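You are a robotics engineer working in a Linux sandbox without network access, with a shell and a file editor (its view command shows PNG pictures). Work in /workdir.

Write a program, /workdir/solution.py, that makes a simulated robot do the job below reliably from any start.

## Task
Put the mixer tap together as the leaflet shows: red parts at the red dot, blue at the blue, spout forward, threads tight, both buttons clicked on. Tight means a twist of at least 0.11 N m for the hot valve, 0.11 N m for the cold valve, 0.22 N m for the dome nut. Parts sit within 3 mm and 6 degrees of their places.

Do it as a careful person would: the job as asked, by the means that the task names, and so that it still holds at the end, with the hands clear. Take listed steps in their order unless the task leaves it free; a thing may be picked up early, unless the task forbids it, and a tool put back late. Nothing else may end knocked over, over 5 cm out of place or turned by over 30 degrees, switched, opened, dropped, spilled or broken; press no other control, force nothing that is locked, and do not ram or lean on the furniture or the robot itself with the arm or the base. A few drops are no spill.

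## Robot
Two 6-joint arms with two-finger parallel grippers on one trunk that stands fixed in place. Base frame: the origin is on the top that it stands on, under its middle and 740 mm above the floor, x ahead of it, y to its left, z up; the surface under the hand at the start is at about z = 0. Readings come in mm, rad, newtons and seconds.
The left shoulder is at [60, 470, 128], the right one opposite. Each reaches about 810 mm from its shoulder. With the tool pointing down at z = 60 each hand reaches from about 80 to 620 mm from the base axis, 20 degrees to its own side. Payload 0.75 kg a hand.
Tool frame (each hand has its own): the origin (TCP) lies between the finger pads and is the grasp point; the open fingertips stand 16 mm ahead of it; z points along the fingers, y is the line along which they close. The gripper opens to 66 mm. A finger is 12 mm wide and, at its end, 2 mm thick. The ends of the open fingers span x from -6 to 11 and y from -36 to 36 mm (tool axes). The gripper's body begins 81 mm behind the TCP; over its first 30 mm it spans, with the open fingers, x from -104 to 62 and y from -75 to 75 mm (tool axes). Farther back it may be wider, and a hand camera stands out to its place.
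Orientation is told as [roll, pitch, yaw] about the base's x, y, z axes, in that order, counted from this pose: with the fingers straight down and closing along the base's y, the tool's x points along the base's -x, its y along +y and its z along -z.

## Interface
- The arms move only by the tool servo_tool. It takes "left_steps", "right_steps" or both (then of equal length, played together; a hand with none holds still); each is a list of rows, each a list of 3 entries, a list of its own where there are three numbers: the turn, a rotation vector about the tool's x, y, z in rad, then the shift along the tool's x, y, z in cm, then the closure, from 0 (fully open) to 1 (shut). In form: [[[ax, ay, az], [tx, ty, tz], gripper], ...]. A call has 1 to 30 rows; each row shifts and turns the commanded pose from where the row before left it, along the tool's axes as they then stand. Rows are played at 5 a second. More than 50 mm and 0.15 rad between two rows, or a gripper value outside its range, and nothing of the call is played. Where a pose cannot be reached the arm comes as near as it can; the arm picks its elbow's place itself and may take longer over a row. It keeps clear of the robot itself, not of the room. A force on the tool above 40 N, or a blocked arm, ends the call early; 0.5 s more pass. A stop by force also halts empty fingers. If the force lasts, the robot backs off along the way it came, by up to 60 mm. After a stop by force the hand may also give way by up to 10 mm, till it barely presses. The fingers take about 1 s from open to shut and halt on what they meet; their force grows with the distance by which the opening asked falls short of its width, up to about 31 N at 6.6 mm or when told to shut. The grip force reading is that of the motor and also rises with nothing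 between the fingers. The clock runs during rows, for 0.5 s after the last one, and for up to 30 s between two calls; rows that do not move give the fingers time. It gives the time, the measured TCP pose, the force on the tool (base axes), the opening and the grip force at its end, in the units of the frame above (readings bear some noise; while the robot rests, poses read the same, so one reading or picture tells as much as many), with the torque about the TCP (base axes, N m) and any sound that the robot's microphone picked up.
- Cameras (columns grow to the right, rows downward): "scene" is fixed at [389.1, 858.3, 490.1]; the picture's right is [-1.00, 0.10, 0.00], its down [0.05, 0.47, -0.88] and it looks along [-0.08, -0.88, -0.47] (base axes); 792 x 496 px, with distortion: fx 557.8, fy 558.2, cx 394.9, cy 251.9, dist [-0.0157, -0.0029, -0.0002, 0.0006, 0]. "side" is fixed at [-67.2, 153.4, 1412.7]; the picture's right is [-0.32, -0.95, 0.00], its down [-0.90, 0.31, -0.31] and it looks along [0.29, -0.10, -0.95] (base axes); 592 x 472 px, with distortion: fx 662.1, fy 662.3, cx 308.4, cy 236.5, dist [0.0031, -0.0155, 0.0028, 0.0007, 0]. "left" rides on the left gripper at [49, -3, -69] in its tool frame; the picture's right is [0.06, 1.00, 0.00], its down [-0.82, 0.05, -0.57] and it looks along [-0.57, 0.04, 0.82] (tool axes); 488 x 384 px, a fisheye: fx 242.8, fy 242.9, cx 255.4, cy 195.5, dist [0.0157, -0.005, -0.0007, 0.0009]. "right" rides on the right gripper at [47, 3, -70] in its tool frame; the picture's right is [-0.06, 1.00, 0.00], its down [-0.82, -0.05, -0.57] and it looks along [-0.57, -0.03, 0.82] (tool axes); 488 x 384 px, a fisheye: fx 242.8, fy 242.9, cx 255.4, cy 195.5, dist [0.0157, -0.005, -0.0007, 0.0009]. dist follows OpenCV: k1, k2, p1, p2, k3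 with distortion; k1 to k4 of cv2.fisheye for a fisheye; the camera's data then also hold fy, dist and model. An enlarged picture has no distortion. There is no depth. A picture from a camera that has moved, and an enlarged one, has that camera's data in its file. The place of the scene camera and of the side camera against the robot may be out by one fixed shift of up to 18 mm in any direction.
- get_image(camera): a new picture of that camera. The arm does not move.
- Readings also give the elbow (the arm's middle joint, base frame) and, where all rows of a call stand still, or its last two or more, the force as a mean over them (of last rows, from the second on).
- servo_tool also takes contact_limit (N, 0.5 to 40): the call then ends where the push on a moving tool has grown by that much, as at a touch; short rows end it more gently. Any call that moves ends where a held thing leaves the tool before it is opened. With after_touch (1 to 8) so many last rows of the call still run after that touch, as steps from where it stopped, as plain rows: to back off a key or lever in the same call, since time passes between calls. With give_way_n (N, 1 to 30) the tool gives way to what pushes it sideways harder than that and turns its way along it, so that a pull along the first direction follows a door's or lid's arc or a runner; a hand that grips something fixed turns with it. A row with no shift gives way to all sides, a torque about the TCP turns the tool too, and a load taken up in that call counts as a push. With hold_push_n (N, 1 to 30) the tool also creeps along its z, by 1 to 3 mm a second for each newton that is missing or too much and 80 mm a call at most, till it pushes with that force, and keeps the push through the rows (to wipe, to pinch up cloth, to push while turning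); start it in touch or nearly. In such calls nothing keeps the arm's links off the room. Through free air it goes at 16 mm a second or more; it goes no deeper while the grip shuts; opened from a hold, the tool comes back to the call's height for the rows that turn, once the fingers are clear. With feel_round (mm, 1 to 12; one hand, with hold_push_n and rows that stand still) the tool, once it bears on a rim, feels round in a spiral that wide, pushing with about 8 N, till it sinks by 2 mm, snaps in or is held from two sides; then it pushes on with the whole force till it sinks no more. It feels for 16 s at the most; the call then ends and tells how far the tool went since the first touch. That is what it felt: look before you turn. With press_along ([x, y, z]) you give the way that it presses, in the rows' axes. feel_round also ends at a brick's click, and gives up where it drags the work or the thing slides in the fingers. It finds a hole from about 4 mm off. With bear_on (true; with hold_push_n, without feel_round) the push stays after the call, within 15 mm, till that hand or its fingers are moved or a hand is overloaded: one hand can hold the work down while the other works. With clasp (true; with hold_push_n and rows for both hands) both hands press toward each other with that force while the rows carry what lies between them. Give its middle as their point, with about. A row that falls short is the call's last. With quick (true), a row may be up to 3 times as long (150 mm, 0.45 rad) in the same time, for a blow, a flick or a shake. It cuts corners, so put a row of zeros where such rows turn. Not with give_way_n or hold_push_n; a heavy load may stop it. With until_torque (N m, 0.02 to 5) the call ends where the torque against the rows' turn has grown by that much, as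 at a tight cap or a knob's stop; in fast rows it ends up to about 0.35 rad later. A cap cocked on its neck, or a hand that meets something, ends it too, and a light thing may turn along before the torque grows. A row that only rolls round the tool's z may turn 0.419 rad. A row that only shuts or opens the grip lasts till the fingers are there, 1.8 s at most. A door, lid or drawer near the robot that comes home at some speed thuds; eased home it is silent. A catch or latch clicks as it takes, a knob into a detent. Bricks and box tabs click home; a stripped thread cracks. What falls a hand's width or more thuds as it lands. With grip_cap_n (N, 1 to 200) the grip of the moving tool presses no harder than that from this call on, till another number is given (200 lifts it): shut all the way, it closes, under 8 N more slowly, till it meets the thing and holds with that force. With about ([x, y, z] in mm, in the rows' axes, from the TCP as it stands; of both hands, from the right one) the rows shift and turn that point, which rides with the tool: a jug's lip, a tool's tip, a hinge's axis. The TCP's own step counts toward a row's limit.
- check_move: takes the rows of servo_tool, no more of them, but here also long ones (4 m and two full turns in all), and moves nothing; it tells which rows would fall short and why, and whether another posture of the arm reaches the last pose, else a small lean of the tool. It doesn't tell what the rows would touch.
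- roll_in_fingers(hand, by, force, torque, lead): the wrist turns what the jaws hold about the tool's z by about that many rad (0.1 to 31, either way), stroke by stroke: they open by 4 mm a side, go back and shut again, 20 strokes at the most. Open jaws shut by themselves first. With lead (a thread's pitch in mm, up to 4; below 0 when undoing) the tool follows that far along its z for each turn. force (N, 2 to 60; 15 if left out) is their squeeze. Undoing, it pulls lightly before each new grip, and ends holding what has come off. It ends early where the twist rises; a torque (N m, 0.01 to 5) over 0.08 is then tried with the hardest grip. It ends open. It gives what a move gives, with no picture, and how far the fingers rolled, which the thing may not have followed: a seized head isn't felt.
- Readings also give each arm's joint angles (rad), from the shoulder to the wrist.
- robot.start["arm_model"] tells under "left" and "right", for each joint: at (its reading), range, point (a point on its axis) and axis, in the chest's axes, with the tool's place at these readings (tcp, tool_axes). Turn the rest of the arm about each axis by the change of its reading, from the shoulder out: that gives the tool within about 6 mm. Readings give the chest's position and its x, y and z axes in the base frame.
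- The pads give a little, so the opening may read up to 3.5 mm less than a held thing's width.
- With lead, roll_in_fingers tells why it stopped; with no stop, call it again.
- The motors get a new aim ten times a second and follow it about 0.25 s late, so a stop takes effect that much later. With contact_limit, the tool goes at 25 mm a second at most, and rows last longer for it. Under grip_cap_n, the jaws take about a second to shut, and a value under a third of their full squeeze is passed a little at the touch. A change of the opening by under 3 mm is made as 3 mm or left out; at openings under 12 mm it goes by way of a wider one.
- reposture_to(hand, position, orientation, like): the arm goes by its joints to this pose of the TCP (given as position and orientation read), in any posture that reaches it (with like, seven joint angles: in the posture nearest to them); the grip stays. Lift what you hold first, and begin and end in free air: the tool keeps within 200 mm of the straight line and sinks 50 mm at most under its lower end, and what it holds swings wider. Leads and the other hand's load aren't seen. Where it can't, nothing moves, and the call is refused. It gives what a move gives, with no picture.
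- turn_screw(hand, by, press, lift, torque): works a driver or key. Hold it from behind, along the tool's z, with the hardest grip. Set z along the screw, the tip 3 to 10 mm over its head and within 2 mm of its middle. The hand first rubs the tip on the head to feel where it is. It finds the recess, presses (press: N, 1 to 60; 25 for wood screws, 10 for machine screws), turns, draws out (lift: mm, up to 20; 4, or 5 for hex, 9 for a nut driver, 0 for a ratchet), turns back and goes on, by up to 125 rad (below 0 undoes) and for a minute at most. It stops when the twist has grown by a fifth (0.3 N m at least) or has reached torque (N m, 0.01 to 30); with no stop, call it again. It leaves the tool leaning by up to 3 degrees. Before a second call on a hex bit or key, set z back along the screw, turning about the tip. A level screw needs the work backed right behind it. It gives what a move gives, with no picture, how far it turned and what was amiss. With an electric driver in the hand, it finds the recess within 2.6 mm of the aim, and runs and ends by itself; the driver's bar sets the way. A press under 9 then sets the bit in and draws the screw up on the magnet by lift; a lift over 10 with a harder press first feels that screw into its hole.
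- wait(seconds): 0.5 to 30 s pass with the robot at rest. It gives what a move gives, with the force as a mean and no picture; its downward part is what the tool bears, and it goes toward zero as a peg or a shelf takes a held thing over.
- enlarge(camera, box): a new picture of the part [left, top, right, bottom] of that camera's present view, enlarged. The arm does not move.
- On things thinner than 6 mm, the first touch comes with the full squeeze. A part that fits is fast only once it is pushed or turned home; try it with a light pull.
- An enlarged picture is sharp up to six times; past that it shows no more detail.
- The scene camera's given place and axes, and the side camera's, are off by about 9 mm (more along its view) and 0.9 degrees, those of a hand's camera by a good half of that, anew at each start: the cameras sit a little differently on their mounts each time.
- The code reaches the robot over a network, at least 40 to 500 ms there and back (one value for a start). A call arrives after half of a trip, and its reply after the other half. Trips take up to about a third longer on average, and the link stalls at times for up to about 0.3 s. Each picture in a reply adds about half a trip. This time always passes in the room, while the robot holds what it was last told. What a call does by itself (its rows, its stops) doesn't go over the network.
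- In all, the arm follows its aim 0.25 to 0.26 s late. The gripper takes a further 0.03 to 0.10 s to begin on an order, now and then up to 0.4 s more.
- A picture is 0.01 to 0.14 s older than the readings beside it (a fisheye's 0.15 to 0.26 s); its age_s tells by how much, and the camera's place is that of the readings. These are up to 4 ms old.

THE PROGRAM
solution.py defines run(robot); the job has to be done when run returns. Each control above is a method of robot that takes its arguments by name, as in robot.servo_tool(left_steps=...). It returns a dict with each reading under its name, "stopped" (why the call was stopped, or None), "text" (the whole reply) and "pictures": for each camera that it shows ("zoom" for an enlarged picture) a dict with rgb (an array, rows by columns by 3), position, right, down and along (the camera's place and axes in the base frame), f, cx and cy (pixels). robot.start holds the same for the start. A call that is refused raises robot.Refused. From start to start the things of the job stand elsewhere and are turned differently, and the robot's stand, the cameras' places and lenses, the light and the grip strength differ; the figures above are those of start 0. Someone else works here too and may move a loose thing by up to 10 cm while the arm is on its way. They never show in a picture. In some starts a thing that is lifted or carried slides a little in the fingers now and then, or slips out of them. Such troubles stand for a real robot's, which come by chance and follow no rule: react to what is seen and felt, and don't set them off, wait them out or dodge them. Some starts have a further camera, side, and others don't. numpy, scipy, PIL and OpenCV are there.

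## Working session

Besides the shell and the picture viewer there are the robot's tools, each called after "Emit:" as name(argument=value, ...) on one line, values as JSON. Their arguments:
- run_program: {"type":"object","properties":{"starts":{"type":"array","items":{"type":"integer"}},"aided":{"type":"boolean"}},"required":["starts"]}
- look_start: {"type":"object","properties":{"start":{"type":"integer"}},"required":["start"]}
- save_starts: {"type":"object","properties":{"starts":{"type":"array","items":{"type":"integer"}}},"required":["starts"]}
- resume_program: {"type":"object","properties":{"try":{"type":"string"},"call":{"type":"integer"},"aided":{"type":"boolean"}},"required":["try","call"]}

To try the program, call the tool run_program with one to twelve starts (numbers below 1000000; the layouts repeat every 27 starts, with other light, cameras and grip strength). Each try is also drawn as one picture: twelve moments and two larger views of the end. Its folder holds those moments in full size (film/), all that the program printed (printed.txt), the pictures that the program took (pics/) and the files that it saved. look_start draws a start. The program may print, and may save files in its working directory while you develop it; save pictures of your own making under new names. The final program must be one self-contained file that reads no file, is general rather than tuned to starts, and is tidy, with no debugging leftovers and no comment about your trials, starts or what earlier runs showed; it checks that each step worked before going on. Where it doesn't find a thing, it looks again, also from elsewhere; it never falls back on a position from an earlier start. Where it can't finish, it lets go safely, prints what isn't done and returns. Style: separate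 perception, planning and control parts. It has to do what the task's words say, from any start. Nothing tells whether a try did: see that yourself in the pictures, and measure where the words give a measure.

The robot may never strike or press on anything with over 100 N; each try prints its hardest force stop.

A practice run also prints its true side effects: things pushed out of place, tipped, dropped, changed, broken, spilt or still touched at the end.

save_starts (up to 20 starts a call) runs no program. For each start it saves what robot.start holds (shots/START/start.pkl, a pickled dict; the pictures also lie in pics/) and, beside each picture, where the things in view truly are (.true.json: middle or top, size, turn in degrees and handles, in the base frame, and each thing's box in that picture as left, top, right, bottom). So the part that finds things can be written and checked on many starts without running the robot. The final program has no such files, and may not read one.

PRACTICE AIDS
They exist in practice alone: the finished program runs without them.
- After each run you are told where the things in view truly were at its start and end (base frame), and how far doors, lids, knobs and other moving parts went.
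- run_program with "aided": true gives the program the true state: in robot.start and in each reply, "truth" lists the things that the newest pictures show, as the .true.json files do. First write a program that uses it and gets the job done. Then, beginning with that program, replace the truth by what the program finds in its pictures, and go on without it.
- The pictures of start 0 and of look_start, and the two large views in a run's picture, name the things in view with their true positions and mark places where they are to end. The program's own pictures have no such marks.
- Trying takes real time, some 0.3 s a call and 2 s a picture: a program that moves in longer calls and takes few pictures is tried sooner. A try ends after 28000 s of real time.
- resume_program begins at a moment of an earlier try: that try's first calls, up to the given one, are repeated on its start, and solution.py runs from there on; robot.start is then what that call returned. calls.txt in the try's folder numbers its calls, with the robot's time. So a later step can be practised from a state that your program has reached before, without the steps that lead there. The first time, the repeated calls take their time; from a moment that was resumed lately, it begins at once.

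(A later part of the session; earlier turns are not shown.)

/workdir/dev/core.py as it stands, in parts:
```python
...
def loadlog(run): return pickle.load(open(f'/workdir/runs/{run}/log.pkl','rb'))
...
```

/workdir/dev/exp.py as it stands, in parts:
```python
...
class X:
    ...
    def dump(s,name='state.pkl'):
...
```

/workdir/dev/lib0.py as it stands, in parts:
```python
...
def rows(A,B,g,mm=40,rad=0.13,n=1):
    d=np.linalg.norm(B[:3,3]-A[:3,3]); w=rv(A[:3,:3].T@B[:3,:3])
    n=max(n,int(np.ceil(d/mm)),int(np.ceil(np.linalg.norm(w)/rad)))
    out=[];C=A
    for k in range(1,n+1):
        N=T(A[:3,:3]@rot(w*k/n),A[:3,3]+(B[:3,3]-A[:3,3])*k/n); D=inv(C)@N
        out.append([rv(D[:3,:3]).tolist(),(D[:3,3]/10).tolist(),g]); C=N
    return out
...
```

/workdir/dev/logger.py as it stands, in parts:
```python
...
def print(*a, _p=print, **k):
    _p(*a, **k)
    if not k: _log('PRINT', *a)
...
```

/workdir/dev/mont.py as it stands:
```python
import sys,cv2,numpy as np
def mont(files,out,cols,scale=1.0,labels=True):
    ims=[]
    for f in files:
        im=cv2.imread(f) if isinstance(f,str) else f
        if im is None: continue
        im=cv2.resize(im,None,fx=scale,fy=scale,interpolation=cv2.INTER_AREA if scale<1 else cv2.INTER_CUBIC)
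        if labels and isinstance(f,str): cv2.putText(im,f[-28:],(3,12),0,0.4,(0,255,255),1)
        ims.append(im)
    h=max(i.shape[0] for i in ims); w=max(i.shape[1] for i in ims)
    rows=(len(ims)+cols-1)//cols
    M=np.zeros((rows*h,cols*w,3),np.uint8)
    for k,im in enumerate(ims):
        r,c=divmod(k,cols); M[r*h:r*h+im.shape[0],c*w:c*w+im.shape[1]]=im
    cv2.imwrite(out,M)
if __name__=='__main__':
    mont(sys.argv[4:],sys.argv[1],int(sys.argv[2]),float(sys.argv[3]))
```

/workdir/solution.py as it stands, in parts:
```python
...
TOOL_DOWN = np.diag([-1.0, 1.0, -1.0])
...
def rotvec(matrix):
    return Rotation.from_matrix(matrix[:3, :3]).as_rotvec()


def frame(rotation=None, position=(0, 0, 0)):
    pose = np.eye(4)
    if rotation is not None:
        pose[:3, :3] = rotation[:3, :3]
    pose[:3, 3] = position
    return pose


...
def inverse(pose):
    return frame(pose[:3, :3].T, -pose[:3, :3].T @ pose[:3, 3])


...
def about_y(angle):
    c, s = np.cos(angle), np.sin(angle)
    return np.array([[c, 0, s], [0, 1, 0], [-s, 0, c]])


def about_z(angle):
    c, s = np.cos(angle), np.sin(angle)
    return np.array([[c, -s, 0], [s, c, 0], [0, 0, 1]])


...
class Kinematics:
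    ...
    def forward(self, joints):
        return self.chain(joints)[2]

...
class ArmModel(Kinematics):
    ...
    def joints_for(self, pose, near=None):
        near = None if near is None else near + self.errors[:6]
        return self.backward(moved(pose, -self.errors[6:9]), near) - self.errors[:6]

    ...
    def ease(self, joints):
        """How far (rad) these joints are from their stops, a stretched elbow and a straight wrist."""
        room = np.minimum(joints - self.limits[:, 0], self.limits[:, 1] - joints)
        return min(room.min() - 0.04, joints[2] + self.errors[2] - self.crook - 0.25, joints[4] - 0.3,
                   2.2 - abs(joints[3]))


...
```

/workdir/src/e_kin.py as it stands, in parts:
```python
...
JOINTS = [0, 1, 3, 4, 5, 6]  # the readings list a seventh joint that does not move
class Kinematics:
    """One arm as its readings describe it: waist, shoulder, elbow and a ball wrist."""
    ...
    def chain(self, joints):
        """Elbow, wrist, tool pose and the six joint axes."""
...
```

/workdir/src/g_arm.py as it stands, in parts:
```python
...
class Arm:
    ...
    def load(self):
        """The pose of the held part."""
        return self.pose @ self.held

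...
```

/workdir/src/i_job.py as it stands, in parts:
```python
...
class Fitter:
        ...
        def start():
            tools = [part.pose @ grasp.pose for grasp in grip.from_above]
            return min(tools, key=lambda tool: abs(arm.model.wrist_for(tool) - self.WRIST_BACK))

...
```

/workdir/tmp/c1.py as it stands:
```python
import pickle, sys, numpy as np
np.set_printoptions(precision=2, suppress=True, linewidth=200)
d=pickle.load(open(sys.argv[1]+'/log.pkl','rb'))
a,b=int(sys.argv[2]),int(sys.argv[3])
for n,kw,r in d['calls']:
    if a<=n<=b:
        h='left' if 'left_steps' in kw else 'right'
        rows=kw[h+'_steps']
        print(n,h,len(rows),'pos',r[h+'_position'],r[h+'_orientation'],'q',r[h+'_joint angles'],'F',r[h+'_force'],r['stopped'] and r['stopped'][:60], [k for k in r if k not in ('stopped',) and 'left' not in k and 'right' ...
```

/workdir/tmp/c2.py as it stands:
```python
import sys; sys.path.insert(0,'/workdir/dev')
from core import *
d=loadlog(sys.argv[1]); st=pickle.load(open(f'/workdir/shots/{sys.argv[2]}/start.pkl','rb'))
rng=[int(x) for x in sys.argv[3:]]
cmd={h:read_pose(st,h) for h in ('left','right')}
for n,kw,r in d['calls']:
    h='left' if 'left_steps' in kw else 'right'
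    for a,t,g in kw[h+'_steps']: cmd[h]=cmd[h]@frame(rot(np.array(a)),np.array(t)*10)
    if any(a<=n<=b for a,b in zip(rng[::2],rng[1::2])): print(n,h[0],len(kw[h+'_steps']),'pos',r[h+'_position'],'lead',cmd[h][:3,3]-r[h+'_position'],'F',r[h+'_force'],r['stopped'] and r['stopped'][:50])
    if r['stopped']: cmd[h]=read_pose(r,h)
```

Emit:
run_program(starts=[29,31,32,27,42,37])

```text
start 29: the program ran to its end; ended at 1229 s after 694 calls; force stops 0; side effects: none; picture: runs/026_start29/film.png
truly, at the start (base frame, mm): tap body middle [274.0, 25.0, 68.0], turned -137.0 degrees; valve shroud middle [331.0, 452.0, 22.0], turned 38.0 degrees; cross handle middle [226.0, 278.0, 18.0], turned 28.0 degrees; glide ring middle [443.0, 383.0, 19.0], turned -90.0 degrees; valve shroud middle [344.0, -243.0, 22.0], turned -175.0 degrees; cross handle middle [193.0, -171.0, 18.0], turned -19.0 degrees; glide ring middle [427.0, -290.0, 19.0], turned -85.0 degrees; check valve middle [378.0, 262.0, 32.0], turned -60.0 degrees; swivel spout middle [290.0, -346.0, 51.0], turned -85.0 degrees; hot valve middle [330.0, 301.0, 19.0], turned 103.0 degrees; hot button middle [257.0, 434.0, 15.0], turned 32.0 degrees; cold valve middle [285.0, -234.0, 19.0], turned 145.0 degrees; cold button middle [168.0, -337.0, 15.0], turned -46.0 degrees; dome nut middle [435.0, 445.0, 25.0], turned 72.0 degrees; drying board middle [319.0, -263.0, 21.0], turned -85.0 degrees; drying board middle [338.0, 348.0, 10.0], turned -90.0 degrees
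truly, at the end (base frame, mm): tap body middle [217.0, 16.0, 68.0], turned -135.0 degrees; valve shroud middle [280.0, 79.0, 96.0], turned -27.0 degrees; cross handle middle [281.0, 79.0, 119.0], turned -44.0 degrees; glide ring middle [217.0, 15.0, 120.0], turned -134.0 degrees; valve shroud middle [154.0, -48.0, 96.0], turned -178.0 degrees; cross handle middle [154.0, -47.0, 119.0], turned 45.0 degrees; glide ring middle [216.0, 15.0, 77.0], turned -52.0 degrees; check valve middle [216.0, 16.0, 124.0], turned -109.0 degrees; swivel spout middle [167.0, 66.0, 123.0], turned -135.0 degrees; hot valve middle [280.0, 79.0, 99.0], turned 43.0 degrees; hot button middle [280.0, 79.0, 136.0], turned -43.0 degrees; cold valve middle [153.0, -48.0, 99.0], turned -14.0 degrees; cold button middle [153.0, -48.0, 136.0], turned 11.0 degrees; dome nut middle [217.0, 16.0, 140.0], turned -17.0 degrees; drying board middle [338.0, 348.0, 10.0], turned -90.0 degrees; drying board middle [319.0, -264.0, 21.0], turned -85.0 degrees
Trying again: the upper glide ring is not in its seat
The tap is put together.
calls 694 real 2008 s

start 31: the program ran to its end; ended at 1548 s after 904 calls; force stops 0; side effects: none; picture: runs/026_start31/film.png
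truly, at the start (base frame, mm): tap body middle [371.0, 7.0, 68.0], turned -175.0 degrees; valve shroud middle [323.0, 373.0, 22.0], turned -135.0 degrees; cross handle middle [232.0, 389.0, 18.0], turned 83.0 degrees; glide ring middle [480.0, 321.0, 19.0], turned -90.0 degrees; valve shroud middle [551.0, -305.0, 19.0], turned 61.0 degrees; cross handle middle [268.0, -290.0, 18.0], turned -105.0 degrees; glide ring middle [490.0, -395.0, 19.0], turned -86.0 degrees; check valve middle [365.0, 440.0, 8.0], turned -4.0 degrees; swivel spout middle [353.0, -448.0, 51.0], turned -86.0 degrees; hot valve middle [391.0, 334.0, 19.0], turned -169.0 degrees; hot button middle [98.0, 269.0, 7.0], turned -157.0 degrees; cold valve middle [422.0, -351.0, 19.0], turned -109.0 degrees; cold button middle [162.0, -372.0, 7.0], turned -179.0 degrees; dome nut middle [551.0, 256.0, 21.0], turned -129.0 degrees; drying board middle [375.0, 285.0, 10.0], turned -90.0 degrees; drying board middle [383.0, -366.0, 21.0], turned -86.0 degrees
truly, at the end (base frame, mm): tap body middle [233.0, 7.0, 68.0], turned -163.0 degrees; valve shroud middle [319.0, 33.0, 96.0], turned -164.0 degrees; cross handle middle [319.0, 33.0, 119.0], turned 107.0 degrees; glide ring middle [233.0, 6.0, 120.0], turned -152.0 degrees; valve shroud middle [146.0, -19.0, 96.0], turned 121.0 degrees; cross handle middle [146.0, -20.0, 119.0], turned -74.0 degrees; glide ring middle [233.0, 6.0, 77.0], turned -18.0 degrees; swivel spout middle [215.0, 75.0, 123.0], turned -165.0 degrees; hot valve middle [319.0, 33.0, 99.0], turned 69.0 degrees; hot button middle [319.0, 33.0, 136.0], turned -136.0 degrees; cold button middle [147.0, -19.0, 136.0], turned -125.0 degrees; dome nut middle [233.0, 7.0,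 140.0], turned 125.0 degrees; drying board middle [383.0, -366.0, 21.0], turned -86.0 degrees; drying board middle [375.0, 285.0, 10.0], turned -90.0 degrees; yellow towel middle [284.0, 696.0, 15.0], its own corners [[179.0, 569.0, 1.0], [370.0, 578.0, 2.0], [381.0, 819.0, 1.0], [187.0, 813.0, 1.0]], 33% lying open
Trying again: the tap body is not where it was
Trying again: the tap body is not where it was
Trying again: the spout lies otherwise than was planned for
Trying again: the fingers did not close on it
The tap is put together.
calls 904 real 2252 s

start 32: the program ran to its end; ended at 1499 s after 796 calls; force stops 15, the hardest at 65 N; side effects: none; picture: runs/026_start32/film.png
truly, at the start (base frame, mm): tap body middle [316.0, -67.0, 68.0], turned 0.0 degrees; valve shroud middle [524.0, 256.0, 22.0], turned -90.0 degrees; cross handle middle [252.0, 213.0, 18.0], turned -131.0 degrees; glide ring middle [481.0, 314.0, 19.0], turned -89.0 degrees; valve shroud middle [481.0, -339.0, 22.0], turned 20.0 degrees; cross handle middle [140.0, -237.0, 10.0], turned 51.0 degrees; glide ring middle [491.0, -396.0, 19.0], turned -90.0 degrees; check valve middle [319.0, 196.0, 32.0], turned -29.0 degrees; swivel spout middle [368.0, -471.0, 36.0], turned 58.0 degrees; hot valve middle [408.0, 340.0, 19.0], turned 115.0 degrees; hot button middle [220.0, 342.0, 15.0], turned -17.0 degrees; cold valve middle [532.0, -337.0, 19.0], turned -23.0 degrees; cold button middle [217.0, -356.0, 9.0], turned -95.0 degrees; dome nut middle [397.0, 404.0, 23.0], turned 64.0 degrees; drying board middle [376.0, 276.0, 10.0], turned -89.0 degrees; drying board middle [386.0, -361.0, 21.0], turned -90.0 degrees
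truly, at the end (base frame, mm): tap body middle [229.0, -11.0, 68.0], turned -20.0 degrees; valve shroud middle [144.0, 20.0, 96.0], turned -143.0 degrees; cross handle middle [314.0, -43.0, 119.0], turned -110.0 degrees; glide ring middle [230.0, -11.0, 77.0], turned -140.0 degrees; valve shroud middle [313.0, -43.0, 96.0], turned 56.0 degrees; cross handle middle [145.0, 19.0, 119.0], turned 70.0 degrees; glide ring middle [229.0, -11.0, 120.0], turned 1.0 degrees; check valve middle [229.0, -12.0, 124.0], turned -66.0 degrees; swivel spout middle [205.0, -78.0, 123.0], turned -21.0 degrees; hot valve middle [145.0, 20.0, 99.0], turned 30.0 degrees; hot button middle [145.0, 20.0, 136.0], turned -23.0 degrees; cold valve middle [314.0, -43.0, 99.0], turned -32.0 degrees; cold button middle [217.0, -356.0, 9.0], turned -95.0 degrees; dome nut middle [229.0, -11.0, 140.0], turned -42.0 degrees; drying board middle [386.0, -361.0, 21.0], turned -90.0 degrees; drying board middle [376.0, 276.0, 10.0], turned -89.0 degrees
Trying again: the tap body is not where it was
Trying again: the tap body is not where it was
Trying again: the hot handle is not where it was
Trying again: the fingers did not close on it
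Trying again: stopped in row 12 (right hand): the force on the tool passed its limit at 48 N (the readings are from after the stop); the commanded pose is now the measured one
Trying again: stopped in row 3 (right hand): the force on the tool passed its limit at 49 N (the readings are from after the stop); the commanded pose is now the measured one
Trying again: stopped in row 3 (right hand): the force on the tool passed its limit at 49 N (the readings are from after the stop); the commanded pose is now the measured one
Trying again: stopped in row 3 (right hand): the force on the tool passed its limit at 62 N (the readings are from after the stop); the commanded pose is now the measured one
Trying again: stopped in row 3 (right hand): the force on the tool passed its limit at 48 N (the readings are from after the stop); the commanded pose is now the measured one
Trying again: stopped in row 3 (right hand): the force on the tool passed its limit at 52 N (the readings are from after the stop); the commanded pose is now the measured one
Giving up: stopped in row 3 (right hand): the force on the tool passed its limit at 46 N (the readings are from after the stop); the commanded pose is now the measured one
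While standing clear: stopped in row 3 (right hand): the force on the tool passed its limit at 50 N (the readings are from after the stop); the commanded pose is now the measured one
Not done: cold button
calls 796 real 2186 s

start 27: the program ran to its end; ended at 776 s after 396 calls; force stops 0; side effects: none; picture: runs/026_start27/film.png
truly, at the start (base frame, mm): tap body middle [351.0, -45.0, 68.0], turned 176.0 degrees; valve shroud middle [483.0, 418.0, 22.0], turned 69.0 degrees; cross handle middle [109.0, 223.0, 10.0], turned 141.0 degrees; glide ring middle [471.0, 351.0, 19.0], turned -81.0 degrees; valve shroud middle [534.0, -214.0, 18.0], turned 171.0 degrees; cross handle middle [129.0, -228.0, 10.0], turned 26.0 degrees; glide ring middle [480.0, -381.0, 19.0], turned -90.0 degrees; check valve middle [382.0, 186.0, 32.0], turned -9.0 degrees; swivel spout middle [359.0, -405.0, 22.0], turned -41.0 degrees; hot valve middle [533.0, 334.0, 19.0], turned -159.0 degrees; hot button middle [281.0, 399.0, 15.0], turned 45.0 degrees; cold valve middle [331.0, -369.0, 19.0], turned -36.0 degrees; cold button middle [216.0, -388.0, 15.0], turned 83.0 degrees; dome nut middle [382.0, 370.0, 25.0], turned 47.0 degrees; drying board middle [375.0, -345.0, 21.0], turned -90.0 degrees; drying board middle [374.0, 298.0, 10.0], turned -81.0 degrees
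truly, at the end (base frame, mm): tap body middle [221.0, -2.0, 68.0], turned 165.0 degrees; valve shroud middle [483.0, 418.0, 22.0], turned 69.0 degrees; cross handle middle [109.0, 223.0, 10.0], turned 141.0 degrees; glide ring middle [471.0, 351.0, 19.0], turned -81.0 degrees; valve shroud middle [534.0, -215.0, 18.0], turned 171.0 degrees; cross handle middle [129.0, -228.0, 10.0], turned 26.0 degrees; glide ring middle [221.0, -1.0, 78.0], turned -21.0 degrees; check valve middle [221.0, -1.0, 124.0], turned -40.0 degrees; swivel spout middle [359.0, -406.0, 22.0], turned -42.0 degrees; hot valve middle [308.0, -25.0, 99.0], turned 32.0 degrees; hot button middle [281.0, 399.0, 15.0], turned 45.0 degrees; cold valve middle [134.0, 22.0, 99.0], turned -131.0 degrees; cold button middle [216.0, -388.0, 15.0], turned 83.0 degrees; dome nut middle [382.0, 370.0, 25.0], turned 47.0 degrees; drying board middle [375.0, -346.0, 21.0], turned -90.0 degrees; drying board middle [374.0, 298.0, 10.0], turned -81.0 degrees
Trying again: the tap body is not where it was
Trying again: stopped in row 6 (right hand): the held thing left the tool; the commanded pose is now the measured one
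Trying again: no hand can take the spout to its place
Trying again: no hand can take the spout to its place
Trying again: no hand can take the spout to its place
Trying again: no hand can take the spout to its place
Trying again: no hand can take the spout to its place
Trying again: no hand can take the spout to its place
Trying again: no hand can take the spout to its place
Giving up: no hand can take the spout to its place
Not done: spout, upper glide ring, dome nut, hot shroud, cold shroud, hot handle, cold handle, hot button, cold button
calls 396 real 987 s

start 42: the program ran to its end; ended at 1290 s after 728 calls; force stops 0; side effects: none; picture: runs/026_start42/film.png
truly, at the start (base frame, mm): tap body middle [299.0, -29.0, 68.0], turned 35.0 degrees; valve shroud middle [375.0, 271.0, 22.0], turned -170.0 degrees; cross handle middle [156.0, 181.0, 10.0], turned 163.0 degrees; glide ring middle [480.0, 321.0, 19.0], turned -90.0 degrees; valve shroud middle [432.0, -419.0, 22.0], turned 116.0 degrees; cross handle middle [299.0, -259.0, 18.0], turned -84.0 degrees; glide ring middle [487.0, -337.0, 19.0], turned -84.0 degrees; check valve middle [448.0, 151.0, 24.0], turned -156.0 degrees; swivel spout middle [327.0, -459.0, 33.0], turned 144.0 degrees; hot valve middle [395.0, 384.0, 19.0], turned 38.0 degrees; hot button middle [206.0, 341.0, 10.0], turned -166.0 degrees; cold valve middle [515.0, -468.0, 11.0], turned -9.0 degrees; cold button middle [158.0, -233.0, 7.0], turned 56.0 degrees; dome nut middle [401.0, 177.0, 25.0], turned -88.0 degrees; drying board middle [375.0, 285.0, 10.0], turned -90.0 degrees; drying board middle [379.0, -312.0, 21.0], turned -84.0 degrees
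truly, at the end (base frame, mm): tap body middle [244.0, 25.0, 68.0], turned 32.0 degrees; valve shroud middle [320.0, 74.0, 96.0], turned 148.0 degrees; cross handle middle [321.0, 74.0, 119.0], turned -147.0 degrees; glide ring middle [245.0, 25.0, 77.0], turned -146.0 degrees; valve shroud middle [168.0, -24.0, 96.0], turned -118.0 degrees; cross handle middle [168.0, -24.0, 119.0], turned -57.0 degrees; glide ring middle [244.0, 26.0, 120.0], turned -55.0 degrees; check valve middle [244.0, 25.0, 124.0], turned 176.0 degrees; swivel spout middle [282.0, -36.0, 123.0], turned 31.0 degrees; hot valve middle [168.0, -23.0, 99.0], turned 121.0 degrees; hot button middle [168.0, -23.0, 136.0], turned -135.0 degrees; cold valve middle [320.0, 73.0, 99.0], turned -54.0 degrees; cold button middle [320.0, 73.0, 136.0], turned 94.0 degrees; dome nut middle [244.0, 25.0, 140.0], turned -132.0 degrees; drying board middle [379.0, -312.0, 21.0], turned -84.0 degrees; drying board middle [375.0, 285.0, 10.0], turned -90.0 degrees
Trying again: the hot shroud is not where it was
The tap is put together.
calls 728 real 2091 s

start 37: the program ran to its end; ended at 1331 s after 825 calls; force stops 0; side effects: none; picture: runs/026_start37/film.png
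truly, at the start (base frame, mm): tap body middle [351.0, -3.0, 68.0], turned 173.0 degrees; valve shroud middle [464.0, 395.0, 22.0], turned 124.0 degrees; cross handle middle [133.0, 167.0, 10.0], turned 46.0 degrees; glide ring middle [486.0, 312.0, 19.0], turned -89.0 degrees; valve shroud middle [532.0, -479.0, 22.0], turned -159.0 degrees; cross handle middle [245.0, -211.0, 10.0], turned -95.0 degrees; glide ring middle [486.0, -423.0, 19.0], turned -86.0 degrees; check valve middle [348.0, 164.0, 32.0], turned -89.0 degrees; swivel spout middle [348.0, -476.0, 51.0], turned -86.0 degrees; hot valve middle [331.0, 371.0, 19.0], turned -125.0 degrees; hot button middle [276.0, 222.0, 15.0], turned 89.0 degrees; cold valve middle [411.0, -381.0, 19.0], turned 109.0 degrees; cold button middle [234.0, -353.0, 15.0], turned -11.0 degrees; dome nut middle [510.0, 198.0, 25.0], turned -89.0 degrees; drying board middle [382.0, 274.0, 10.0], turned -89.0 degrees; drying board middle [379.0, -394.0, 21.0], turned -86.0 degrees
truly, at the end (base frame, mm): tap body middle [222.0, -20.0, 68.0], turned 173.0 degrees; valve shroud middle [132.0, -9.0, 96.0], turned 56.0 degrees; cross handle middle [132.0, -9.0, 119.0], turned 83.0 degrees; glide ring middle [221.0, -20.0, 120.0], turned -129.0 degrees; valve shroud middle [310.0, -31.0, 96.0], turned -90.0 degrees; cross handle middle [310.0, -31.0, 119.0], turned -98.0 degrees; glide ring middle [221.0, -20.0, 77.0], turned -24.0 degrees; check valve middle [222.0, -20.0, 124.0], turned -110.0 degrees; swivel spout middle [232.0, 51.0, 123.0], turned 171.0 degrees; hot valve middle [311.0, -31.0, 99.0], turned 89.0 degrees; hot button middle [311.0, -31.0, 136.0], turned 81.0 degrees; cold valve middle [132.0, -8.0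, 99.0], turned -126.0 degrees; cold button middle [132.0, -8.0, 136.0], turned 53.0 degrees; dome nut middle [222.0, -20.0, 140.0], turned -160.0 degrees; drying board middle [379.0, -394.0, 21.0], turned -86.0 degrees; drying board middle [382.0, 275.0, 10.0], turned -89.0 degrees
Trying again: the tap body is not where it was
Trying again: the tap body is not where it was
Trying again: the tap body is not where it was
Trying again: the fingers did not close on it
Trying again: the cold handle is not where it was
Trying again: the hot button is not in its seat
The tap is put together.
calls 825 real 2065 s
```

```bash
cd /workdir; for s in 31 37; do grep -n "== draw_in" -A28 runs/026_start$s/log.txt | grep -v sweep | head -34 | cut -c1-140; done; grep -h "HEARD" runs/026_*/log.txt | cut -c1-100
```

```text
83:[106 225s] == draw_in real 287
85-[109 233s]    tap 0.65 471 [ 1.4 -0.9  0.5  0.1 -0.  -0.1] at [368.3  13.    0.5]
86-[110 235s]   trim [0.3 0.3] l w58.0 F[0.0, 0.6, 1.2]
87-[112 238s]   grip 0 l w41.2 F[-2.9, 5.3, 0.2]
88-[112 238s]   closed off by [-0.9 -1.2 -0.7 -0.3  0.2 -0.5]
89-[113 239s]   drag [366.6  11.6  81.5] l w41.9 F[17.0, -3.7, -1.3]
90-[114 241s]   drag [346.1  29.1  79.3] l w41.5 F[17.8, -8.4, -3.1]
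91-[115 242s]   drag [335.5  26.7  80.1] l w41.5 F[-0.1, 14.1, -6.4]
92-[116 244s] STOPPED stopped in row 4 (left hand): the held thing left the tool; the commanded pose is now the measured o
93-[116 244s]   drag [311.3  53.5  78.7] l w0.0 F[-2.9, 8.3, 1.5]
94-[119 248s]   grip 54 l w54.2 F[-2.5, 4.5, -1.0]
95-[122 250s]    tap 0.27 191 [ 14.6 -37.5  11.9  -8.4  -3.3   1.2] at [326.9  18.7  11.9]
96-[122 250s] PRINT Trying again: the tap body is not where it was
97-[122 250s] == recover real 321
98-[124 253s]   grip 54 l w54.2 F[-0.1, -0.9, -0.8]
100:[127 256s] == draw_in real 327
102-[130 259s]    tap 0.75 585 [-0.  -0.3  0.4  0.  -0.1 -0.1] at [327.3  25.6   0.4]
103-[132 262s]   trim [0.5 0.4] l w58.0 F[0.9, -1.2, 1.2]
104-[134 265s]   grip 0 l w41.5 F[-2.3, 4.2, 3.9]
105-[134 265s]   closed off by [-1.8  0.  -1.5  0.3 -0.1 -0.2]
106-[135 266s]   drag [325.2  23.4  80.6] l w41.9 F[20.4, -8.7, -1.0]
107-[136 268s]   drag [303.3  41.4  77.8] l w41.5 F[19.4, -11.6, -4.4]
108-[137 269s]   drag [292.9  36.8  78.1] l w41.2 F[1.6, 21.0, -2.4]
109-[138 271s] STOPPED stopped in row 4 (left hand): the held thing left the tool; the commanded pose is now the measured o
110-[138 271s]   drag [272.9  55.5  77.4] l w13.9 F[-1.3, 3.0, -0.3]
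111-[141 275s]   grip 54 l w53.9 F[1.1, -1.4, 0.7]
112-[144 277s]    tap 0.34 241 [ 12.9 -31.4   7.5  -7.   -3.5  -1.4] at [288.4  27.5   7.5]
113-[144 277s] PRINT Trying again: the tap body is not where it was
114-[144 277s] == recover real 358
115-[146 280s]   grip 54 l w53.9 F[0.8, -0.9, -0.6]
117:[149 283s] == draw_in real 365
119-[152 286s]    tap 0.76 614 [-0.3 -0.6  0.2  0.  -0.1 -0.1] at [287.5  31.5   0.2]
120-[155 290s]   trim [0.4 0.6] l w58.0 F[0.9, -1.6, 1.8]
121-[157 293s]   grip 0 l w41.9 F[-0.5, 0.8, 3.0]
48:[68 158s] == draw_in real 193
50-[71 163s]    tap 0.79 528 [ 1.7 -0.4  0.9  0.1 -0.   0.3] at [353.2   0.6   0.9]
51-[74 168s]   trim [ 0.5 -0.5] l w58.0 F[-3.9, 8.7, -1.3]
52-[76 170s]   grip 0 l w41.2 F[0.1, -0.2, 6.3]
53-[76 170s]   closed off by [-1.1 -0.5 -1.6  0.2 -0.1 -0.1]
54-[77 172s]   drag [351.7   0.4  81.2] l w41.2 F[16.0, -4.7, -3.5]
55-[78 173s]   drag [331.3  17.9  79.2] l w41.2 F[16.4, -9.0, -3.3]
56-[79 175s]   drag [320.5  15.   79.7] l w41.2 F[1.2, 15.4, -7.2]
57-[80 177s] STOPPED stopped in row 4 (left hand): the held thing left the tool; the commanded pose is now the measured o
58-[80 177s]   drag [257.5  17.4  82.3] l w0.0 F[-0.5, 2.6, 0.0]
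59-[83 180s]   grip 54 l w53.0 F[6.2, 2.7, 5.2]
60-[86 183s]    tap 0.19 143 [-39.8   1.8   1.1   0.7   9.1   0.1] at [218.9  19.2   1.1]
61-[86 183s] PRINT Trying again: the tap body is not where it was
62-[86 183s] == recover real 224
63-[88 185s]   grip 54 l w54.2 F[-1.8, 3.6, -1.7]
65:[91 189s] == draw_in real 230
67-[94 192s]    tap 0.77 537 [0.8 0.2 1.  0.2 0.1 0. ] at [317.8   9.8   1. ]
68-[95 195s]   trim [-0.3 -0.1] l w58.0 F[0.8, -1.0, 2.6]
69-[97 198s]   grip 0 l w41.5 F[0.1, -3.0, 4.9]
70-[97 198s]   closed off by [-1.3  0.1 -4.3  0.4  0.3 -0.1]
71-[98 199s]   drag [317.1   8.3  78.6] l w41.2 F[11.9, 4.9, -4.0]
72-[99 201s]   drag [298.   26.2  76.4] l w41.2 F[17.5, -9.7, -3.7]
73-[100 202s]   drag [290.3   3.6  76.6] l w40.6 F[-3.3, 22.8, -2.6]
74-[101 204s] STOPPED stopped in row 4 (left hand): the held thing left the tool; the commanded pose is now the measured o
75-[101 204s]   drag [274.7  20.4  77. ] l w13.9 F[-1.7, 4.1, 0.8]
76-[104 208s]   grip 54 l w53.9 F[-2.0, 2.5, 0.6]
77-[107 210s]    tap 0.30 227 [ 12.2 -29.7   5.6  -7.4  -2.9  -3. ] at [288.4  -6.    5.6]
78-[107 210s] PRINT Trying again: the tap body is not where it was
79-[107 210s] == recover real 264
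80-[109 213s]   grip 54 l w53.9 F[0.1, -1.5, 0.4]
82:[112 217s] == draw_in real 272
85-[116 228s]    tap 0.76 578 [-0.   0.6  0.3 -0.  -0.1  0.1] at [288.4  -0.8   0.3]
86-[120 233s]   trim [-1.  -0.5] r w58.0 F[0.9, 3.3, 3.4]
87-[122 236s]   grip 0 r w41.2 F[-1.8, -3.6, 1.4]
[637 1130s] HEARD snap
[680 1195s] HEARD snap
[837 1444s] HEARD snap
[890 1516s] HEARD snap
[742 1386s] HEARD snap
[772 1244s] HEARD snap
[622 1144s] HEARD snap
[716 1268s] HEARD snap
```

```bash
cd /workdir; grep -n "install cold button" runs/026_start32/log.txt | head -1; awk '/install cold button/{f=1} f' runs/026_start32/log.txt | head -50 | cut -c1-170; python tmp/c2.py 026_start32 5 755 775
```

```text
616:[751 1399s] ===== install cold button real 2095
[751 1399s] ===== install cold button real 2095
[751 1399s]  pick cold button right at [ 222.7 -355.6    9.1] tilt 89 hold (8.5, 2.5) lean 35 open 27
[752 1412s]    sweep l 21 off [ 1.6 -1.1 -0.5 -0.1 -0.4 -0. ] mrad [ 4.  1.  1. -0. -9.  4.]
[754 1421s]    sweep r 35 off [ 2.2 -0.3  2.1 -1.1  1.4 -1.9] mrad [-44. -14. -20.  21.   8. -58.]
[755 1421s]    fit button 0.81 103 [ 0.6 -4.4  1.4 -0.  -0.3 -0.5]
[759 1426s]   trim [-0.6  0.6] r w26.9 F[-2.3, 2.8, -4.1]
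[762 1433s]   grip 0 r w0.0 F[-2.3, 1.6, 2.5]
[762 1433s] PRINT Trying again: the fingers did not close on it
[762 1433s] == recover real 2125
[764 1435s]   grip 10 r w10.0 F[0.2, 0.3, -3.3]
[765 1437s] ===== install cold button real 2128
[765 1437s]  pick cold button right at [ 223.3 -360.    10.5] tilt 90 hold (8.5, 2.5) lean 35 open 27
[766 1445s]    sweep r 11 off [-43.5  33.1  53.7  -2.3  -4.9   2.1] mrad [ 184.  -41. -197.  120.  310. -124.]
[767 1445s]    fit button 0.78 107 [-0.2 -0.5 -0.5  0.   0.2  0. ]
[771 1452s]   trim [1.8 0.2] r w26.9 F[-2.5, 3.5, -2.5]
[773 1461s] STOPPED stopped in row 12 (right hand): the force on the tool passed its limit at 48 N (the readings are fro
[773 1461s] PRINT Trying again: stopped in row 12 (right hand): the force on the tool passed its limit at 48 N (the readings are from after the stop); the commanded pose 
[773 1461s] == recover real 2153
[774 1462s] STOPPED stopped in row 2 (right hand): the force on the tool passed its limit at 47 N (the readings are from
[775 1463s]   grip 23 r w22.8 F[0.1, -0.2, -1.0]
[776 1465s] STOPPED stopped in row 3 (right hand): the force on the tool passed its limit at 49 N (the readings are from
[776 1465s] PRINT Trying again: stopped in row 3 (right hand): the force on the tool passed its limit at 49 N (the readings are from after the stop); the commanded pose i
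[776 1465s] == recover real 2157
[777 1466s] STOPPED stopped in row 2 (right hand): the force on the tool passed its limit at 50 N (the readings are from
[778 1468s]   grip 21 r w21.4 F[0.5, -0.3, 0.6]
[779 1469s] STOPPED stopped in row 3 (right hand): the force on the tool passed its limit at 49 N (the readings are from
[779 1469s] PRINT Trying again: stopped in row 3 (right hand): the force on the tool passed its limit at 49 N (the readings are from after the stop); the commanded pose i
[779 1469s] == recover real 2160
[780 1470s] STOPPED stopped in row 2 (right hand): the force on the tool passed its limit at 57 N (the readings are from
[781 1471s]   grip 18 r w17.1 F[-1.5, 2.6, -3.3]
[782 1473s] STOPPED stopped in row 3 (right hand): the force on the tool passed its limit at 62 N (the readings are from
[782 1473s] PRINT Trying again: stopped in row 3 (right hand): the force on the tool passed its limit at 62 N (the readings are from after the stop); the commanded pose i
[782 1473s] == recover real 2164
[783 1474s] STOPPED stopped in row 2 (right hand): the force on the tool passed its limit at 48 N (the readings are from
[784 1475s]   grip 14 r w14.1 F[0.5, -1.8, 2.1]
[785 1476s] STOPPED stopped in row 3 (right hand): the force on the tool passed its limit at 48 N (the readings are from
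[785 1476s] PRINT Trying again: stopped in row 3 (right hand): the force on the tool passed its limit at 48 N (the readings are from after the stop); the commanded pose i
[785 1476s] == recover real 2167
[786 1478s] STOPPED stopped in row 2 (right hand): the force on the tool passed its limit at 53 N (the readings are from
[787 1479s]   grip 12 r w10.1 F[1.3, 0.3, -0.7]
[788 1480s] STOPPED stopped in row 3 (right hand): the force on the tool passed its limit at 52 N (the readings are from
[788 1480s] PRINT Trying again: stopped in row 3 (right hand): the force on the tool passed its limit at 52 N (the readings are from after the stop); the commanded pose i
[788 1480s] == recover real 2170
[789 1482s] STOPPED stopped in row 2 (right hand): the force on the tool passed its limit at 65 N (the readings are from
[790 1484s]   grip 11 r w11.2 F[0.4, -2.3, 1.2]
[791 1485s] STOPPED stopped in row 3 (right hand): the force on the tool passed its limit at 46 N (the readings are from
[791 1485s] PRINT Giving up: stopped in row 3 (right hand): the force on the tool passed its limit at 46 N (the readings are from after the stop); the commanded pose is n
[791 1485s] == recover real 2174
[792 1486s] STOPPED stopped in row 2 (right hand): the force on the tool passed its limit at 51 N (the readings are from
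[793 1488s]   grip 11 r w10.4 F[-1.1, -1.3, 2.2]
756 r 3 pos [169.6, -330.5, 43.2] lead [  6.31 -14.19 -22.66] F [-0.5, 0.6, 3.2] None
757 r 1 pos [181.2, -331.6, 63.0] lead [  8.84 -15.64 -18.7 ] F [-0.1, 1.3, 0.8] None
758 r 1 pos [186.8, -335.9, 75.6] lead [  8.37 -15.   -19.27] F [-0.7, 2.3, -1.1] None
759 r 1 pos [188.7, -338.9, 79.2] lead [  7.53 -13.49 -19.73] F [-2.3, 2.8, -4.1] None
760 r 9 pos [180.2, -318.0, 41.0] lead [  9.36 -21.99 -44.78] F [-0.8, 1.2, 1.9] None
761 r 10 pos [188.7, -315.4, 37.5] lead [ 23.18 -39.26 -65.81] F [-1.4, 1.1, 3.0] None
762 r 1 pos [188.9, -315.5, 37.3] lead [ 22.98 -39.16 -65.61] F [-2.3, 1.6, 2.5] None
763 r 2 pos [149.8, -268.5, 75.9] lead [ 27.63 -34.12 -54.77] F [0.3, 0.1, -4.5] None
764 r 1 pos [149.4, -268.1, 76.7] lead [ 28.03 -34.52 -55.57] F [0.2, 0.3, -3.3] None
765 r 5 pos [64.5, -207.4, 140.6] lead [ 37.39 -32.33 -49.88] F [2.0, -2.1, 0.6] None
766 r 12 pos [123.9, -300.7, 95.3] lead [ 30.69 -34.93 -57.5 ] F [-2.8, 4.8, -2.3] None
768 r 10 pos [154.2, -316.4, 77.1] lead [ 26.64 -36.1  -60.45] F [-2.1, 2.9, -2.3] None
769 r 2 pos [172.4, -322.8, 126.3] lead [ 33.22 -39.27 -59.46] F [-2.4, 3.5, -2.8] None
770 r 2 pos [179.9, -327.4, 169.8] lead [ 36.2  -39.76 -62.2 ] F [-2.5, 3.0, -3.1] None
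771 r 1 pos [184.5, -339.1, 169.4] lead [ 33.33 -41.37 -65.15] F [-2.5, 3.5, -2.5] None
772 r 21 pos [148.2, -300.9, 28.5] lead [ 20.96 -38.4  -64.67] F [-1.4, 0.7, 0.9] None
773 r 17 pos [136.0, -283.9, 20.5] lead [ 64.21 -89.09 -93.1 ] F [-1.6, -1.6, 5.5] stopped in row 12 (right hand): the force on the t
774 r 2 pos [136.0, -283.5, 20.3] lead [-24.27  23.58 -33.57] F [0.3, -0.9, -0.7] stopped in row 2 (right hand): the force on the to
775 r 1 pos [135.6, -283.7, 20.2] lead [0.4 0.2 0.1] F [0.1, -0.2, -1.0] None
```

```bash
cd /workdir; python tmp/c1.py runs/026_start32 753 775 | cut -c1-150; python - <<'E'
import pickle
st=pickle.load(open('shots/5/start.pkl','rb'))
print(st['arm_model']['right']['range'])
import sys; sys.path.insert(0,'dev')
from core import *
K=Kinematics(st,'right'); print(K.upper,K.fore,K.hand,K.crook,K.shoulder)
d=loadlog('026_start32')
for n,kw,r in d['calls']:
    if 754<=n<=773 and 'right_steps' in kw:
        q=np.array(r['right_joint angles'])[JOINTS]; e,w,T,_=K.chain(q); print(n,'wrist',w-K.shoulder,'tcp',T[:3,3]-K.shoulder,'z',T[:3,2])
E
```

```text
753 right 30 pos [180.7, -334.5, 56.4] [-0.503, -0.801, 0.197] q [1.676, -0.051, 0.0, 2.621, -0.775, 1.281, 2.206] F [-0.1, 1.2, 3.8] None []
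754 right 5 pos [169.6, -330.3, 43.3] [-0.416, -0.901, 0.258] q [1.84, -0.002, 0.0, 2.7, -0.86, 1.225, 2.426] F [-0.6, 0.4, 2.7] None []
756 right 3 pos [169.6, -330.5, 43.2] [-0.416, -0.901, 0.26] q [1.84, -0.002, 0.0, 2.702, -0.86, 1.225, 2.426] F [-0.5, 0.6, 3.2] None []
757 right 1 pos [181.2, -331.6, 63.0] [-0.555, -1.009, 0.398] q [1.852, 0.016, 0.0, 2.704, -0.923, 1.335, 2.443] F [-0.1, 1.3, 0.8] None []
758 right 1 pos [186.8, -335.9, 75.6] [-0.663, -1.056, 0.487] q [1.854, 0.016, 0.0, 2.707, -0.939, 1.403, 2.442] F [-0.7, 2.3, -1.1] None []
759 right 1 pos [188.7, -338.9, 79.2] [-0.705, -1.068, 0.524] q [1.854, 0.012, 0.0, 2.714, -0.946, 1.422, 2.438] F [-2.3, 2.8, -4.1] None []
760 right 9 pos [180.2, -318.0, 41.0] [-0.464, -0.92, 0.415] q [1.826, 0.024, 0.0, 2.723, -0.988, 1.187, 2.421] F [-0.8, 1.2, 1.9] None []
761 right 10 pos [188.7, -315.4, 37.5] [-0.49, -0.899, 0.47] q [1.777, 0.031, 0.0, 2.731, -1.044, 1.148, 2.391] F [-1.4, 1.1, 3.0] None []
762 right 1 pos [188.9, -315.5, 37.3] [-0.49, -0.899, 0.47] q [1.775, 0.033, 0.0, 2.731, -1.045, 1.147, 2.391] F [-2.3, 1.6, 2.5] None []
763 right 2 pos [149.8, -268.5, 75.9] [-0.604, -0.934, 0.709] q [1.965, -0.002, 0.0, 2.583, -0.974, 1.332, 2.213] F [0.3, 0.1, -4.5] None []
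764 right 1 pos [149.4, -268.1, 76.7] [-0.6, -0.929, 0.708] q [1.965, -0.007, 0.0, 2.58, -0.97, 1.332, 2.204] F [0.2, 0.3, -3.3] None []
765 right 5 pos [64.5, -207.4, 140.6] [-0.702, -1.012, 0.944] q [2.217, 0.042, 0.0, 2.276, -0.942, 1.609, 2.049] F [2.0, -2.1, 0.6] None []
766 right 12 pos [123.9, -300.7, 95.3] [-0.498, -1.014, 0.382] q [2.07, -0.024, 0.0, 2.531, -0.756, 1.531, 2.374] F [-2.8, 4.8, -2.3] None []
768 right 10 pos [154.2, -316.4, 77.1] [-0.56, -1.002, 0.42] q [1.962, -0.005, 0.0, 2.623, -0.827, 1.429, 2.386] F [-2.1, 2.9, -2.3] None []
769 right 2 pos [172.4, -322.8, 126.3] [-1.035, -1.158, 0.854] q [1.962, -0.007, 0.0, 2.632, -0.935, 1.669, 2.361] F [-2.4, 3.5, -2.8] None []
770 right 2 pos [179.9, -327.4, 169.8] [-1.594, -1.194, 1.386] q [1.962, -0.028, 0.0, 2.656, -1.038, 1.857, 2.327] F [-2.5, 3.0, -3.1] None []
771 right 1 pos [184.5, -339.1, 169.4] [-1.611, -1.166, 1.379] q [1.948, -0.042, 0.0, 2.688, -1.03, 1.859, 2.314] F [-2.5, 3.5, -2.5] None []
772 right 21 pos [148.2, -300.9, 28.5] [-0.349, -0.796, 0.373] q [1.894, 0.0, 0.0, 2.677, -0.878, 1.103, 2.342] F [-1.4, 0.7, 0.9] None []
773 right 17 pos [136.0, -283.9, 20.5] [-0.292, -0.728, 0.443] q [1.904, -0.016, 0.0, 2.674, -0.902, 1.009, 2.278] F [-1.6, -1.6, 5.5] stopped in row 
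774 right 2 pos [136.0, -283.5, 20.3] [-0.274, -0.726, 0.431] q [1.901, -0.024, 0.0, 2.679, -0.908, 0.998, 2.285] F [0.3, -0.9, -0.7] stopped in row 2
775 right 1 pos [135.6, -283.7, 20.2] [-0.277, -0.724, 0.435] q [1.902, -0.024, 0.0, 2.679, -0.904, 0.998, 2.281] F [0.1, -0.2, -1.0] None ['stops so 
[[-3.05433, 3.05433], [-1.81514, 1.22173], [0.0, 0.0], [0.03491, 3.10669], [-3.05433, 3.05433], [-1.8326, 2.19911], [-3.05433, 3.05433]]
305.89687804879605 299.97786585013233 199.72566184644376 0.1959362424972174 [  60. -470.  128.]
754 wrist [-49.92 180.94  29.22] tcp [109.07 140.08 -84.54] z [ 0.8  -0.2  -0.57]
756 wrist [-49.78 180.42  28.96] tcp [109.28 139.34 -84.64] z [ 0.8  -0.21 -0.57]
757 wrist [-51.92 179.75  25.34] tcp [121.23 138.35 -65.19] z [ 0.87 -0.21 -0.45]
758 wrist [-52.05 178.86  24.97] tcp [126.43 134.26 -52.78] z [ 0.89 -0.22 -0.39]
759 wrist [-51.49 176.92  24.86] tcp [128.53 131.67 -48.87] z [ 0.9  -0.23 -0.37]
760 wrist [-45.96 176.16  21.6 ] tcp [120.15 151.97 -86.62] z [ 0.83 -0.12 -0.54]
761 wrist [-36.85 176.17  19.43] tcp [128.46 154.87 -90.62] z [ 0.83 -0.11 -0.55]
762 wrist [-36.51 176.28  19.07] tcp [128.77 154.69 -90.96] z [ 0.83 -0.11 -0.55]
763 wrist [-83.9  201.69  46.1 ] tcp [ 90.13 201.25 -51.9 ] z [ 0.87 -0.   -0.49]
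764 wrist [-84.1  202.18  47.67] tcp [ 89.43 201.8  -51.2 ] z [ 0.87 -0.   -0.5 ]
765 wrist [-175.93  233.25   93.42] tcp [  4.34 262.29  12.49] z [ 0.9   0.15 -0.41]
766 wrist [-110.19  202.09   59.81] tcp [ 63.73 169.1  -32.67] z [ 0.87 -0.17 -0.46]
768 wrist [-79.33 192.32  40.55] tcp [ 94.01 153.67 -50.83] z [ 0.87 -0.19 -0.46]
769 wrist [-78.4  190.08  39.62] tcp [112.26 147.25  -1.65] z [ 0.95 -0.21 -0.21]
770 wrist [-75.69 183.51  40.32] tcp [119.77 142.47  41.61] z [ 0.98 -0.21  0.01]
771 wrist [-69.82 176.23  38.39] tcp [124.69 130.97  41.45] z [ 0.97 -0.23  0.02]
772 wrist [-61.6  183.92  31.86] tcp [ 87.98 169.23 -99.67] z [ 0.75 -0.07 -0.66]
773 wrist [-63.53 183.54  35.38] tcp [  75.96  185.98 -107.55] z [ 0.7   0.01 -0.72]
```

```bash
cd /workdir; awk '/install spout/{f=1} f' runs/026_start27/log.txt | head -32 | cut -c1-170; grep -h "pick spout" runs/026_*/log.txt | cut -c1-150; grep -h -A12 "install spout" runs/026_start31/log.txt | head -40 | cut -c1-150; ls runs/026_start27/fits | grep spout
```

```text
[352 677s] ===== install spout real 879
[352 677s] PRINT Trying again: no hand can take the spout to its place
[352 677s] == recover real 879
[353 680s] ===== install spout real 880
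[353 680s] == locate spout [ 383.2 -330.2   26.5]
[354 685s]    sweep r 22 off [-0.1 -1.3  1.1  0.2 -0.1  0.1] mrad [-4. -4.  1.  2. -1. -5.]
[356 690s]    sweep r 18 off [-0.8  0.4 -0.8  0.2  0.2 -0. ] mrad [-1. -0.  3.  5. -1. -1.]
[358 690s] inspect [ 359.1 -335.3   20. ] -> ('spout', array([ 379. , -327.6,   25.5]), 86) ['spout 0.67 300', 'nut 0.48 154', 'shroud 0.31 93']
[358 690s] PRINT Trying again: no hand can take the spout to its place
[358 690s] == recover real 893
[359 694s] ===== install spout real 896
[359 694s] == locate spout [ 379.  -327.6   25.5]
[360 698s]    sweep r 18 off [ 2.  -0.9 -0.3  0.  -0.3 -0.1] mrad [-3.  2. -2. -3. -5. -3.]
[362 703s]    sweep r 17 off [-1.7  0.9 -0.5 -0.1  0.3  0.2] mrad [ 5. -1.  2.  1.  4.  1.]
[364 703s] inspect [ 361.2 -335.3   20. ] -> ('spout', array([ 379. , -327.4,   25. ]), 86) ['spout 0.64 288', 'nut 0.47 152', 'shroud 0.31 92']
[364 703s] PRINT Trying again: no hand can take the spout to its place
[364 703s] == recover real 908
[365 707s] ===== install spout real 911
[365 707s] == locate spout [ 379.  -327.4   25. ]
[366 711s]    sweep r 17 off [ 1.  -1.   1.2 -0.   0.  -0.1] mrad [ -3.   4. -10.  -1.   7.  -3.]
[368 716s]    sweep r 18 off [-1.1  0.6 -0.3 -0.2  0.2 -0. ] mrad [ 4.  1. -0. -2.  4.  5.]
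[370 716s] inspect [ 359.3 -335.3   20. ] -> ('spout', array([ 378.4, -325. ,   27.7]), 89) ['spout 0.47 205', 'nut 0.47 152', 'shroud 0.31 94']
[370 716s] PRINT Trying again: no hand can take the spout to its place
[370 716s] == recover real 924
[371 720s] ===== install spout real 927
[371 720s] == locate spout [ 378.4 -325.    27.7]
[372 725s]    sweep r 18 off [ 0.6 -1.1  0.4 -0.   0.   0.2] mrad [-3.  1. -3. -2.  2. -6.]
[374 730s]    sweep r 18 off [ 1.1 -1.4 -1.3  0.1 -0.1 -0.1] mrad [-7.  1.  4.  2. -7. -5.]
[376 730s] inspect [ 359.8 -335.9   20. ] -> ('spout', array([ 385.3, -327. ,   28.9]), 99) ['spout 0.47 203', 'nut 0.47 152', 'shroud 0.33 99']
[376 730s] PRINT Trying again: no hand can take the spout to its place
[376 730s] == recover real 938
[377 733s] ===== install spout real 941
[313 592s]  pick spout right at [ 371.7 -338.6    5.9] tilt 1 hold (33, 4.5) lean -10 open 56
[394 650s]  pick spout right at [ 434.7 -435.1    6.7] tilt 11 hold (33, 4.5) lean 0 open 56
[399 660s]  pick spout right at [ 425.3 -435.2    7.3] tilt 1 hold (33, 4.5) lean 0 open 56
[430 795s]  pick spout right at [ 299.6 -426.5   14.3] tilt 15 hold (33, 4.5) lean 0 open 56
[430 712s]  pick spout right at [ 433.  -466.6    5.1] tilt 10 hold (33, 4.5) lean 0 open 56
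[319 620s]  pick spout right at [ 281.6 -527.4    0.2] tilt 9 hold (33, 4.5) lean 10 open 56
[394 650s] ===== install spout real 876
[394 650s]  pick spout right at [ 434.7 -435.1    6.7] tilt 11 hold (33, 4.5) lean 0 open 56
[395 656s]    sweep r 23 off [ 0.4  0.1  1.2  0.2 -0.4 -0.1] mrad [-1. -5.  2.  3. -5. -1.]
[396 656s]    fit spout 0.72 263 [-9.4 -0.2  0.6 -0.1 10.4  1.4]
[396 656s] PRINT Trying again: the spout lies otherwise than was planned for
[396 656s] == recover real 882
[398 659s]   grip 56 r w55.8 F[-1.4, -0.1, 1.1]
[399 660s] ===== install spout real 885
[399 660s]  pick spout right at [ 425.3 -435.2    7.3] tilt 1 hold (33, 4.5) lean 0 open 56
[400 662s]    sweep r 6 off [-0.   1.7 -2.   0.2  0.2 -0. ] mrad [ 3.  6. -0.  3. -1.  2.]
[401 662s]    fit spout 0.71 282 [-0.8  0.2  0.7 -0.1  1.   0.3]
[402 664s]   trim [0.5 0.2] r w55.8 F[1.7, 0.4, 3.1]
[404 666s]   grip 0 r w39.7 F[-1.3, 0.8, 6.5]
[404 666s]   closed off by [-0.1 -0.8 -0.8  0.3  0.1 -0.1]
[405 668s] == offer  spout real 894
[407 677s]    sweep r 41 off [ 1.3 -2.3 -0.1 -0.2 -0.   0.1] mrad [-3. -7. 13. -2. -3. -6.]
[409 677s]    tap 0.69 362 [1.  1.3 0.9 0.  0.1 0.3] at [229.6  11.3  -0.5]
[409 677s]    fit spout 0.70 227 [ 0.  -0.3  1.7 -0.6 -0.3  0. ]
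[409 677s]   in hand r w39.7 F[-4.0, -12.4, -7.0] lie [-3.9  1.2 88.8] tilt 0.9 yaw -0
[413 680s]    tap 0.70 360 [ 0.4  0.1 -0.8  0.3 -0.1 -0.2] at [230.   11.4  -1.3]
0041_spout.jpg
0358_spout.jpg
0364_spout.jpg
0370_spout.jpg
0376_spout.jpg
0382_spout.jpg
0388_spout.jpg
0394_spout.jpg
```

```bash
cd /workdir; cat > tmp/hook_cm.py <<'E'
arm = _F.crew.arms[1]; rng = np.random.default_rng(0); out = []
for k in range(260):
    tilt, az, spin = rng.uniform(0, 1.15), rng.uniform(-3.14, 3.14), rng.uniform(-3.14, 3.14)
    R = about_z(az) @ about_y(tilt) @ about_z(spin) @ TOOL_DOWN
    p = np.array([rng.uniform(60, 300), rng.uniform(-520, 0), rng.uniform(15, 160)])
    pose = frame(R, p); q = arm.model.joints_for(pose)
    if arm.model.ease(q) < 0: continue
    a = arm.pose; rows = []
    for j in np.linspace(arm.joints, q, 21)[1:]:
        b = arm.model.forward(j); st = inverse(a) @ b; a = b
        rows.append([rotvec(st).tolist(), (st[:3, 3] / 10).tolist(), 0.5])
    try: r = robot.check_move(right_steps=rows); out.append((pose, q, r['text']))
    except Exception as e: out.append((pose, q, 'X' + str(e)))
pickle.dump(out, open('cm.pkl', 'wb')); return
E
cat build.py; python build.py dev tmp/hook_cm.py; cp solution.py tmp/sol_cm.py
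```

```text
import glob,sys,ast
parts=[open(f).read().strip('\n') for f in sorted(glob.glob('/workdir/src/*.py'))]
s='\n\n\n'.join(parts)+'\n'
if len(sys.argv)>1:
    d=open('/workdir/dev/logger.py').read()
    if len(sys.argv)>2: d=d.replace('#HOOK',open(sys.argv[2]).read().strip().replace('\n','\n        '))
    s+=d
ast.parse(s); open('/workdir/solution.py','w').write(s); print(s.count('\n'),'lines')
2425 lines
```

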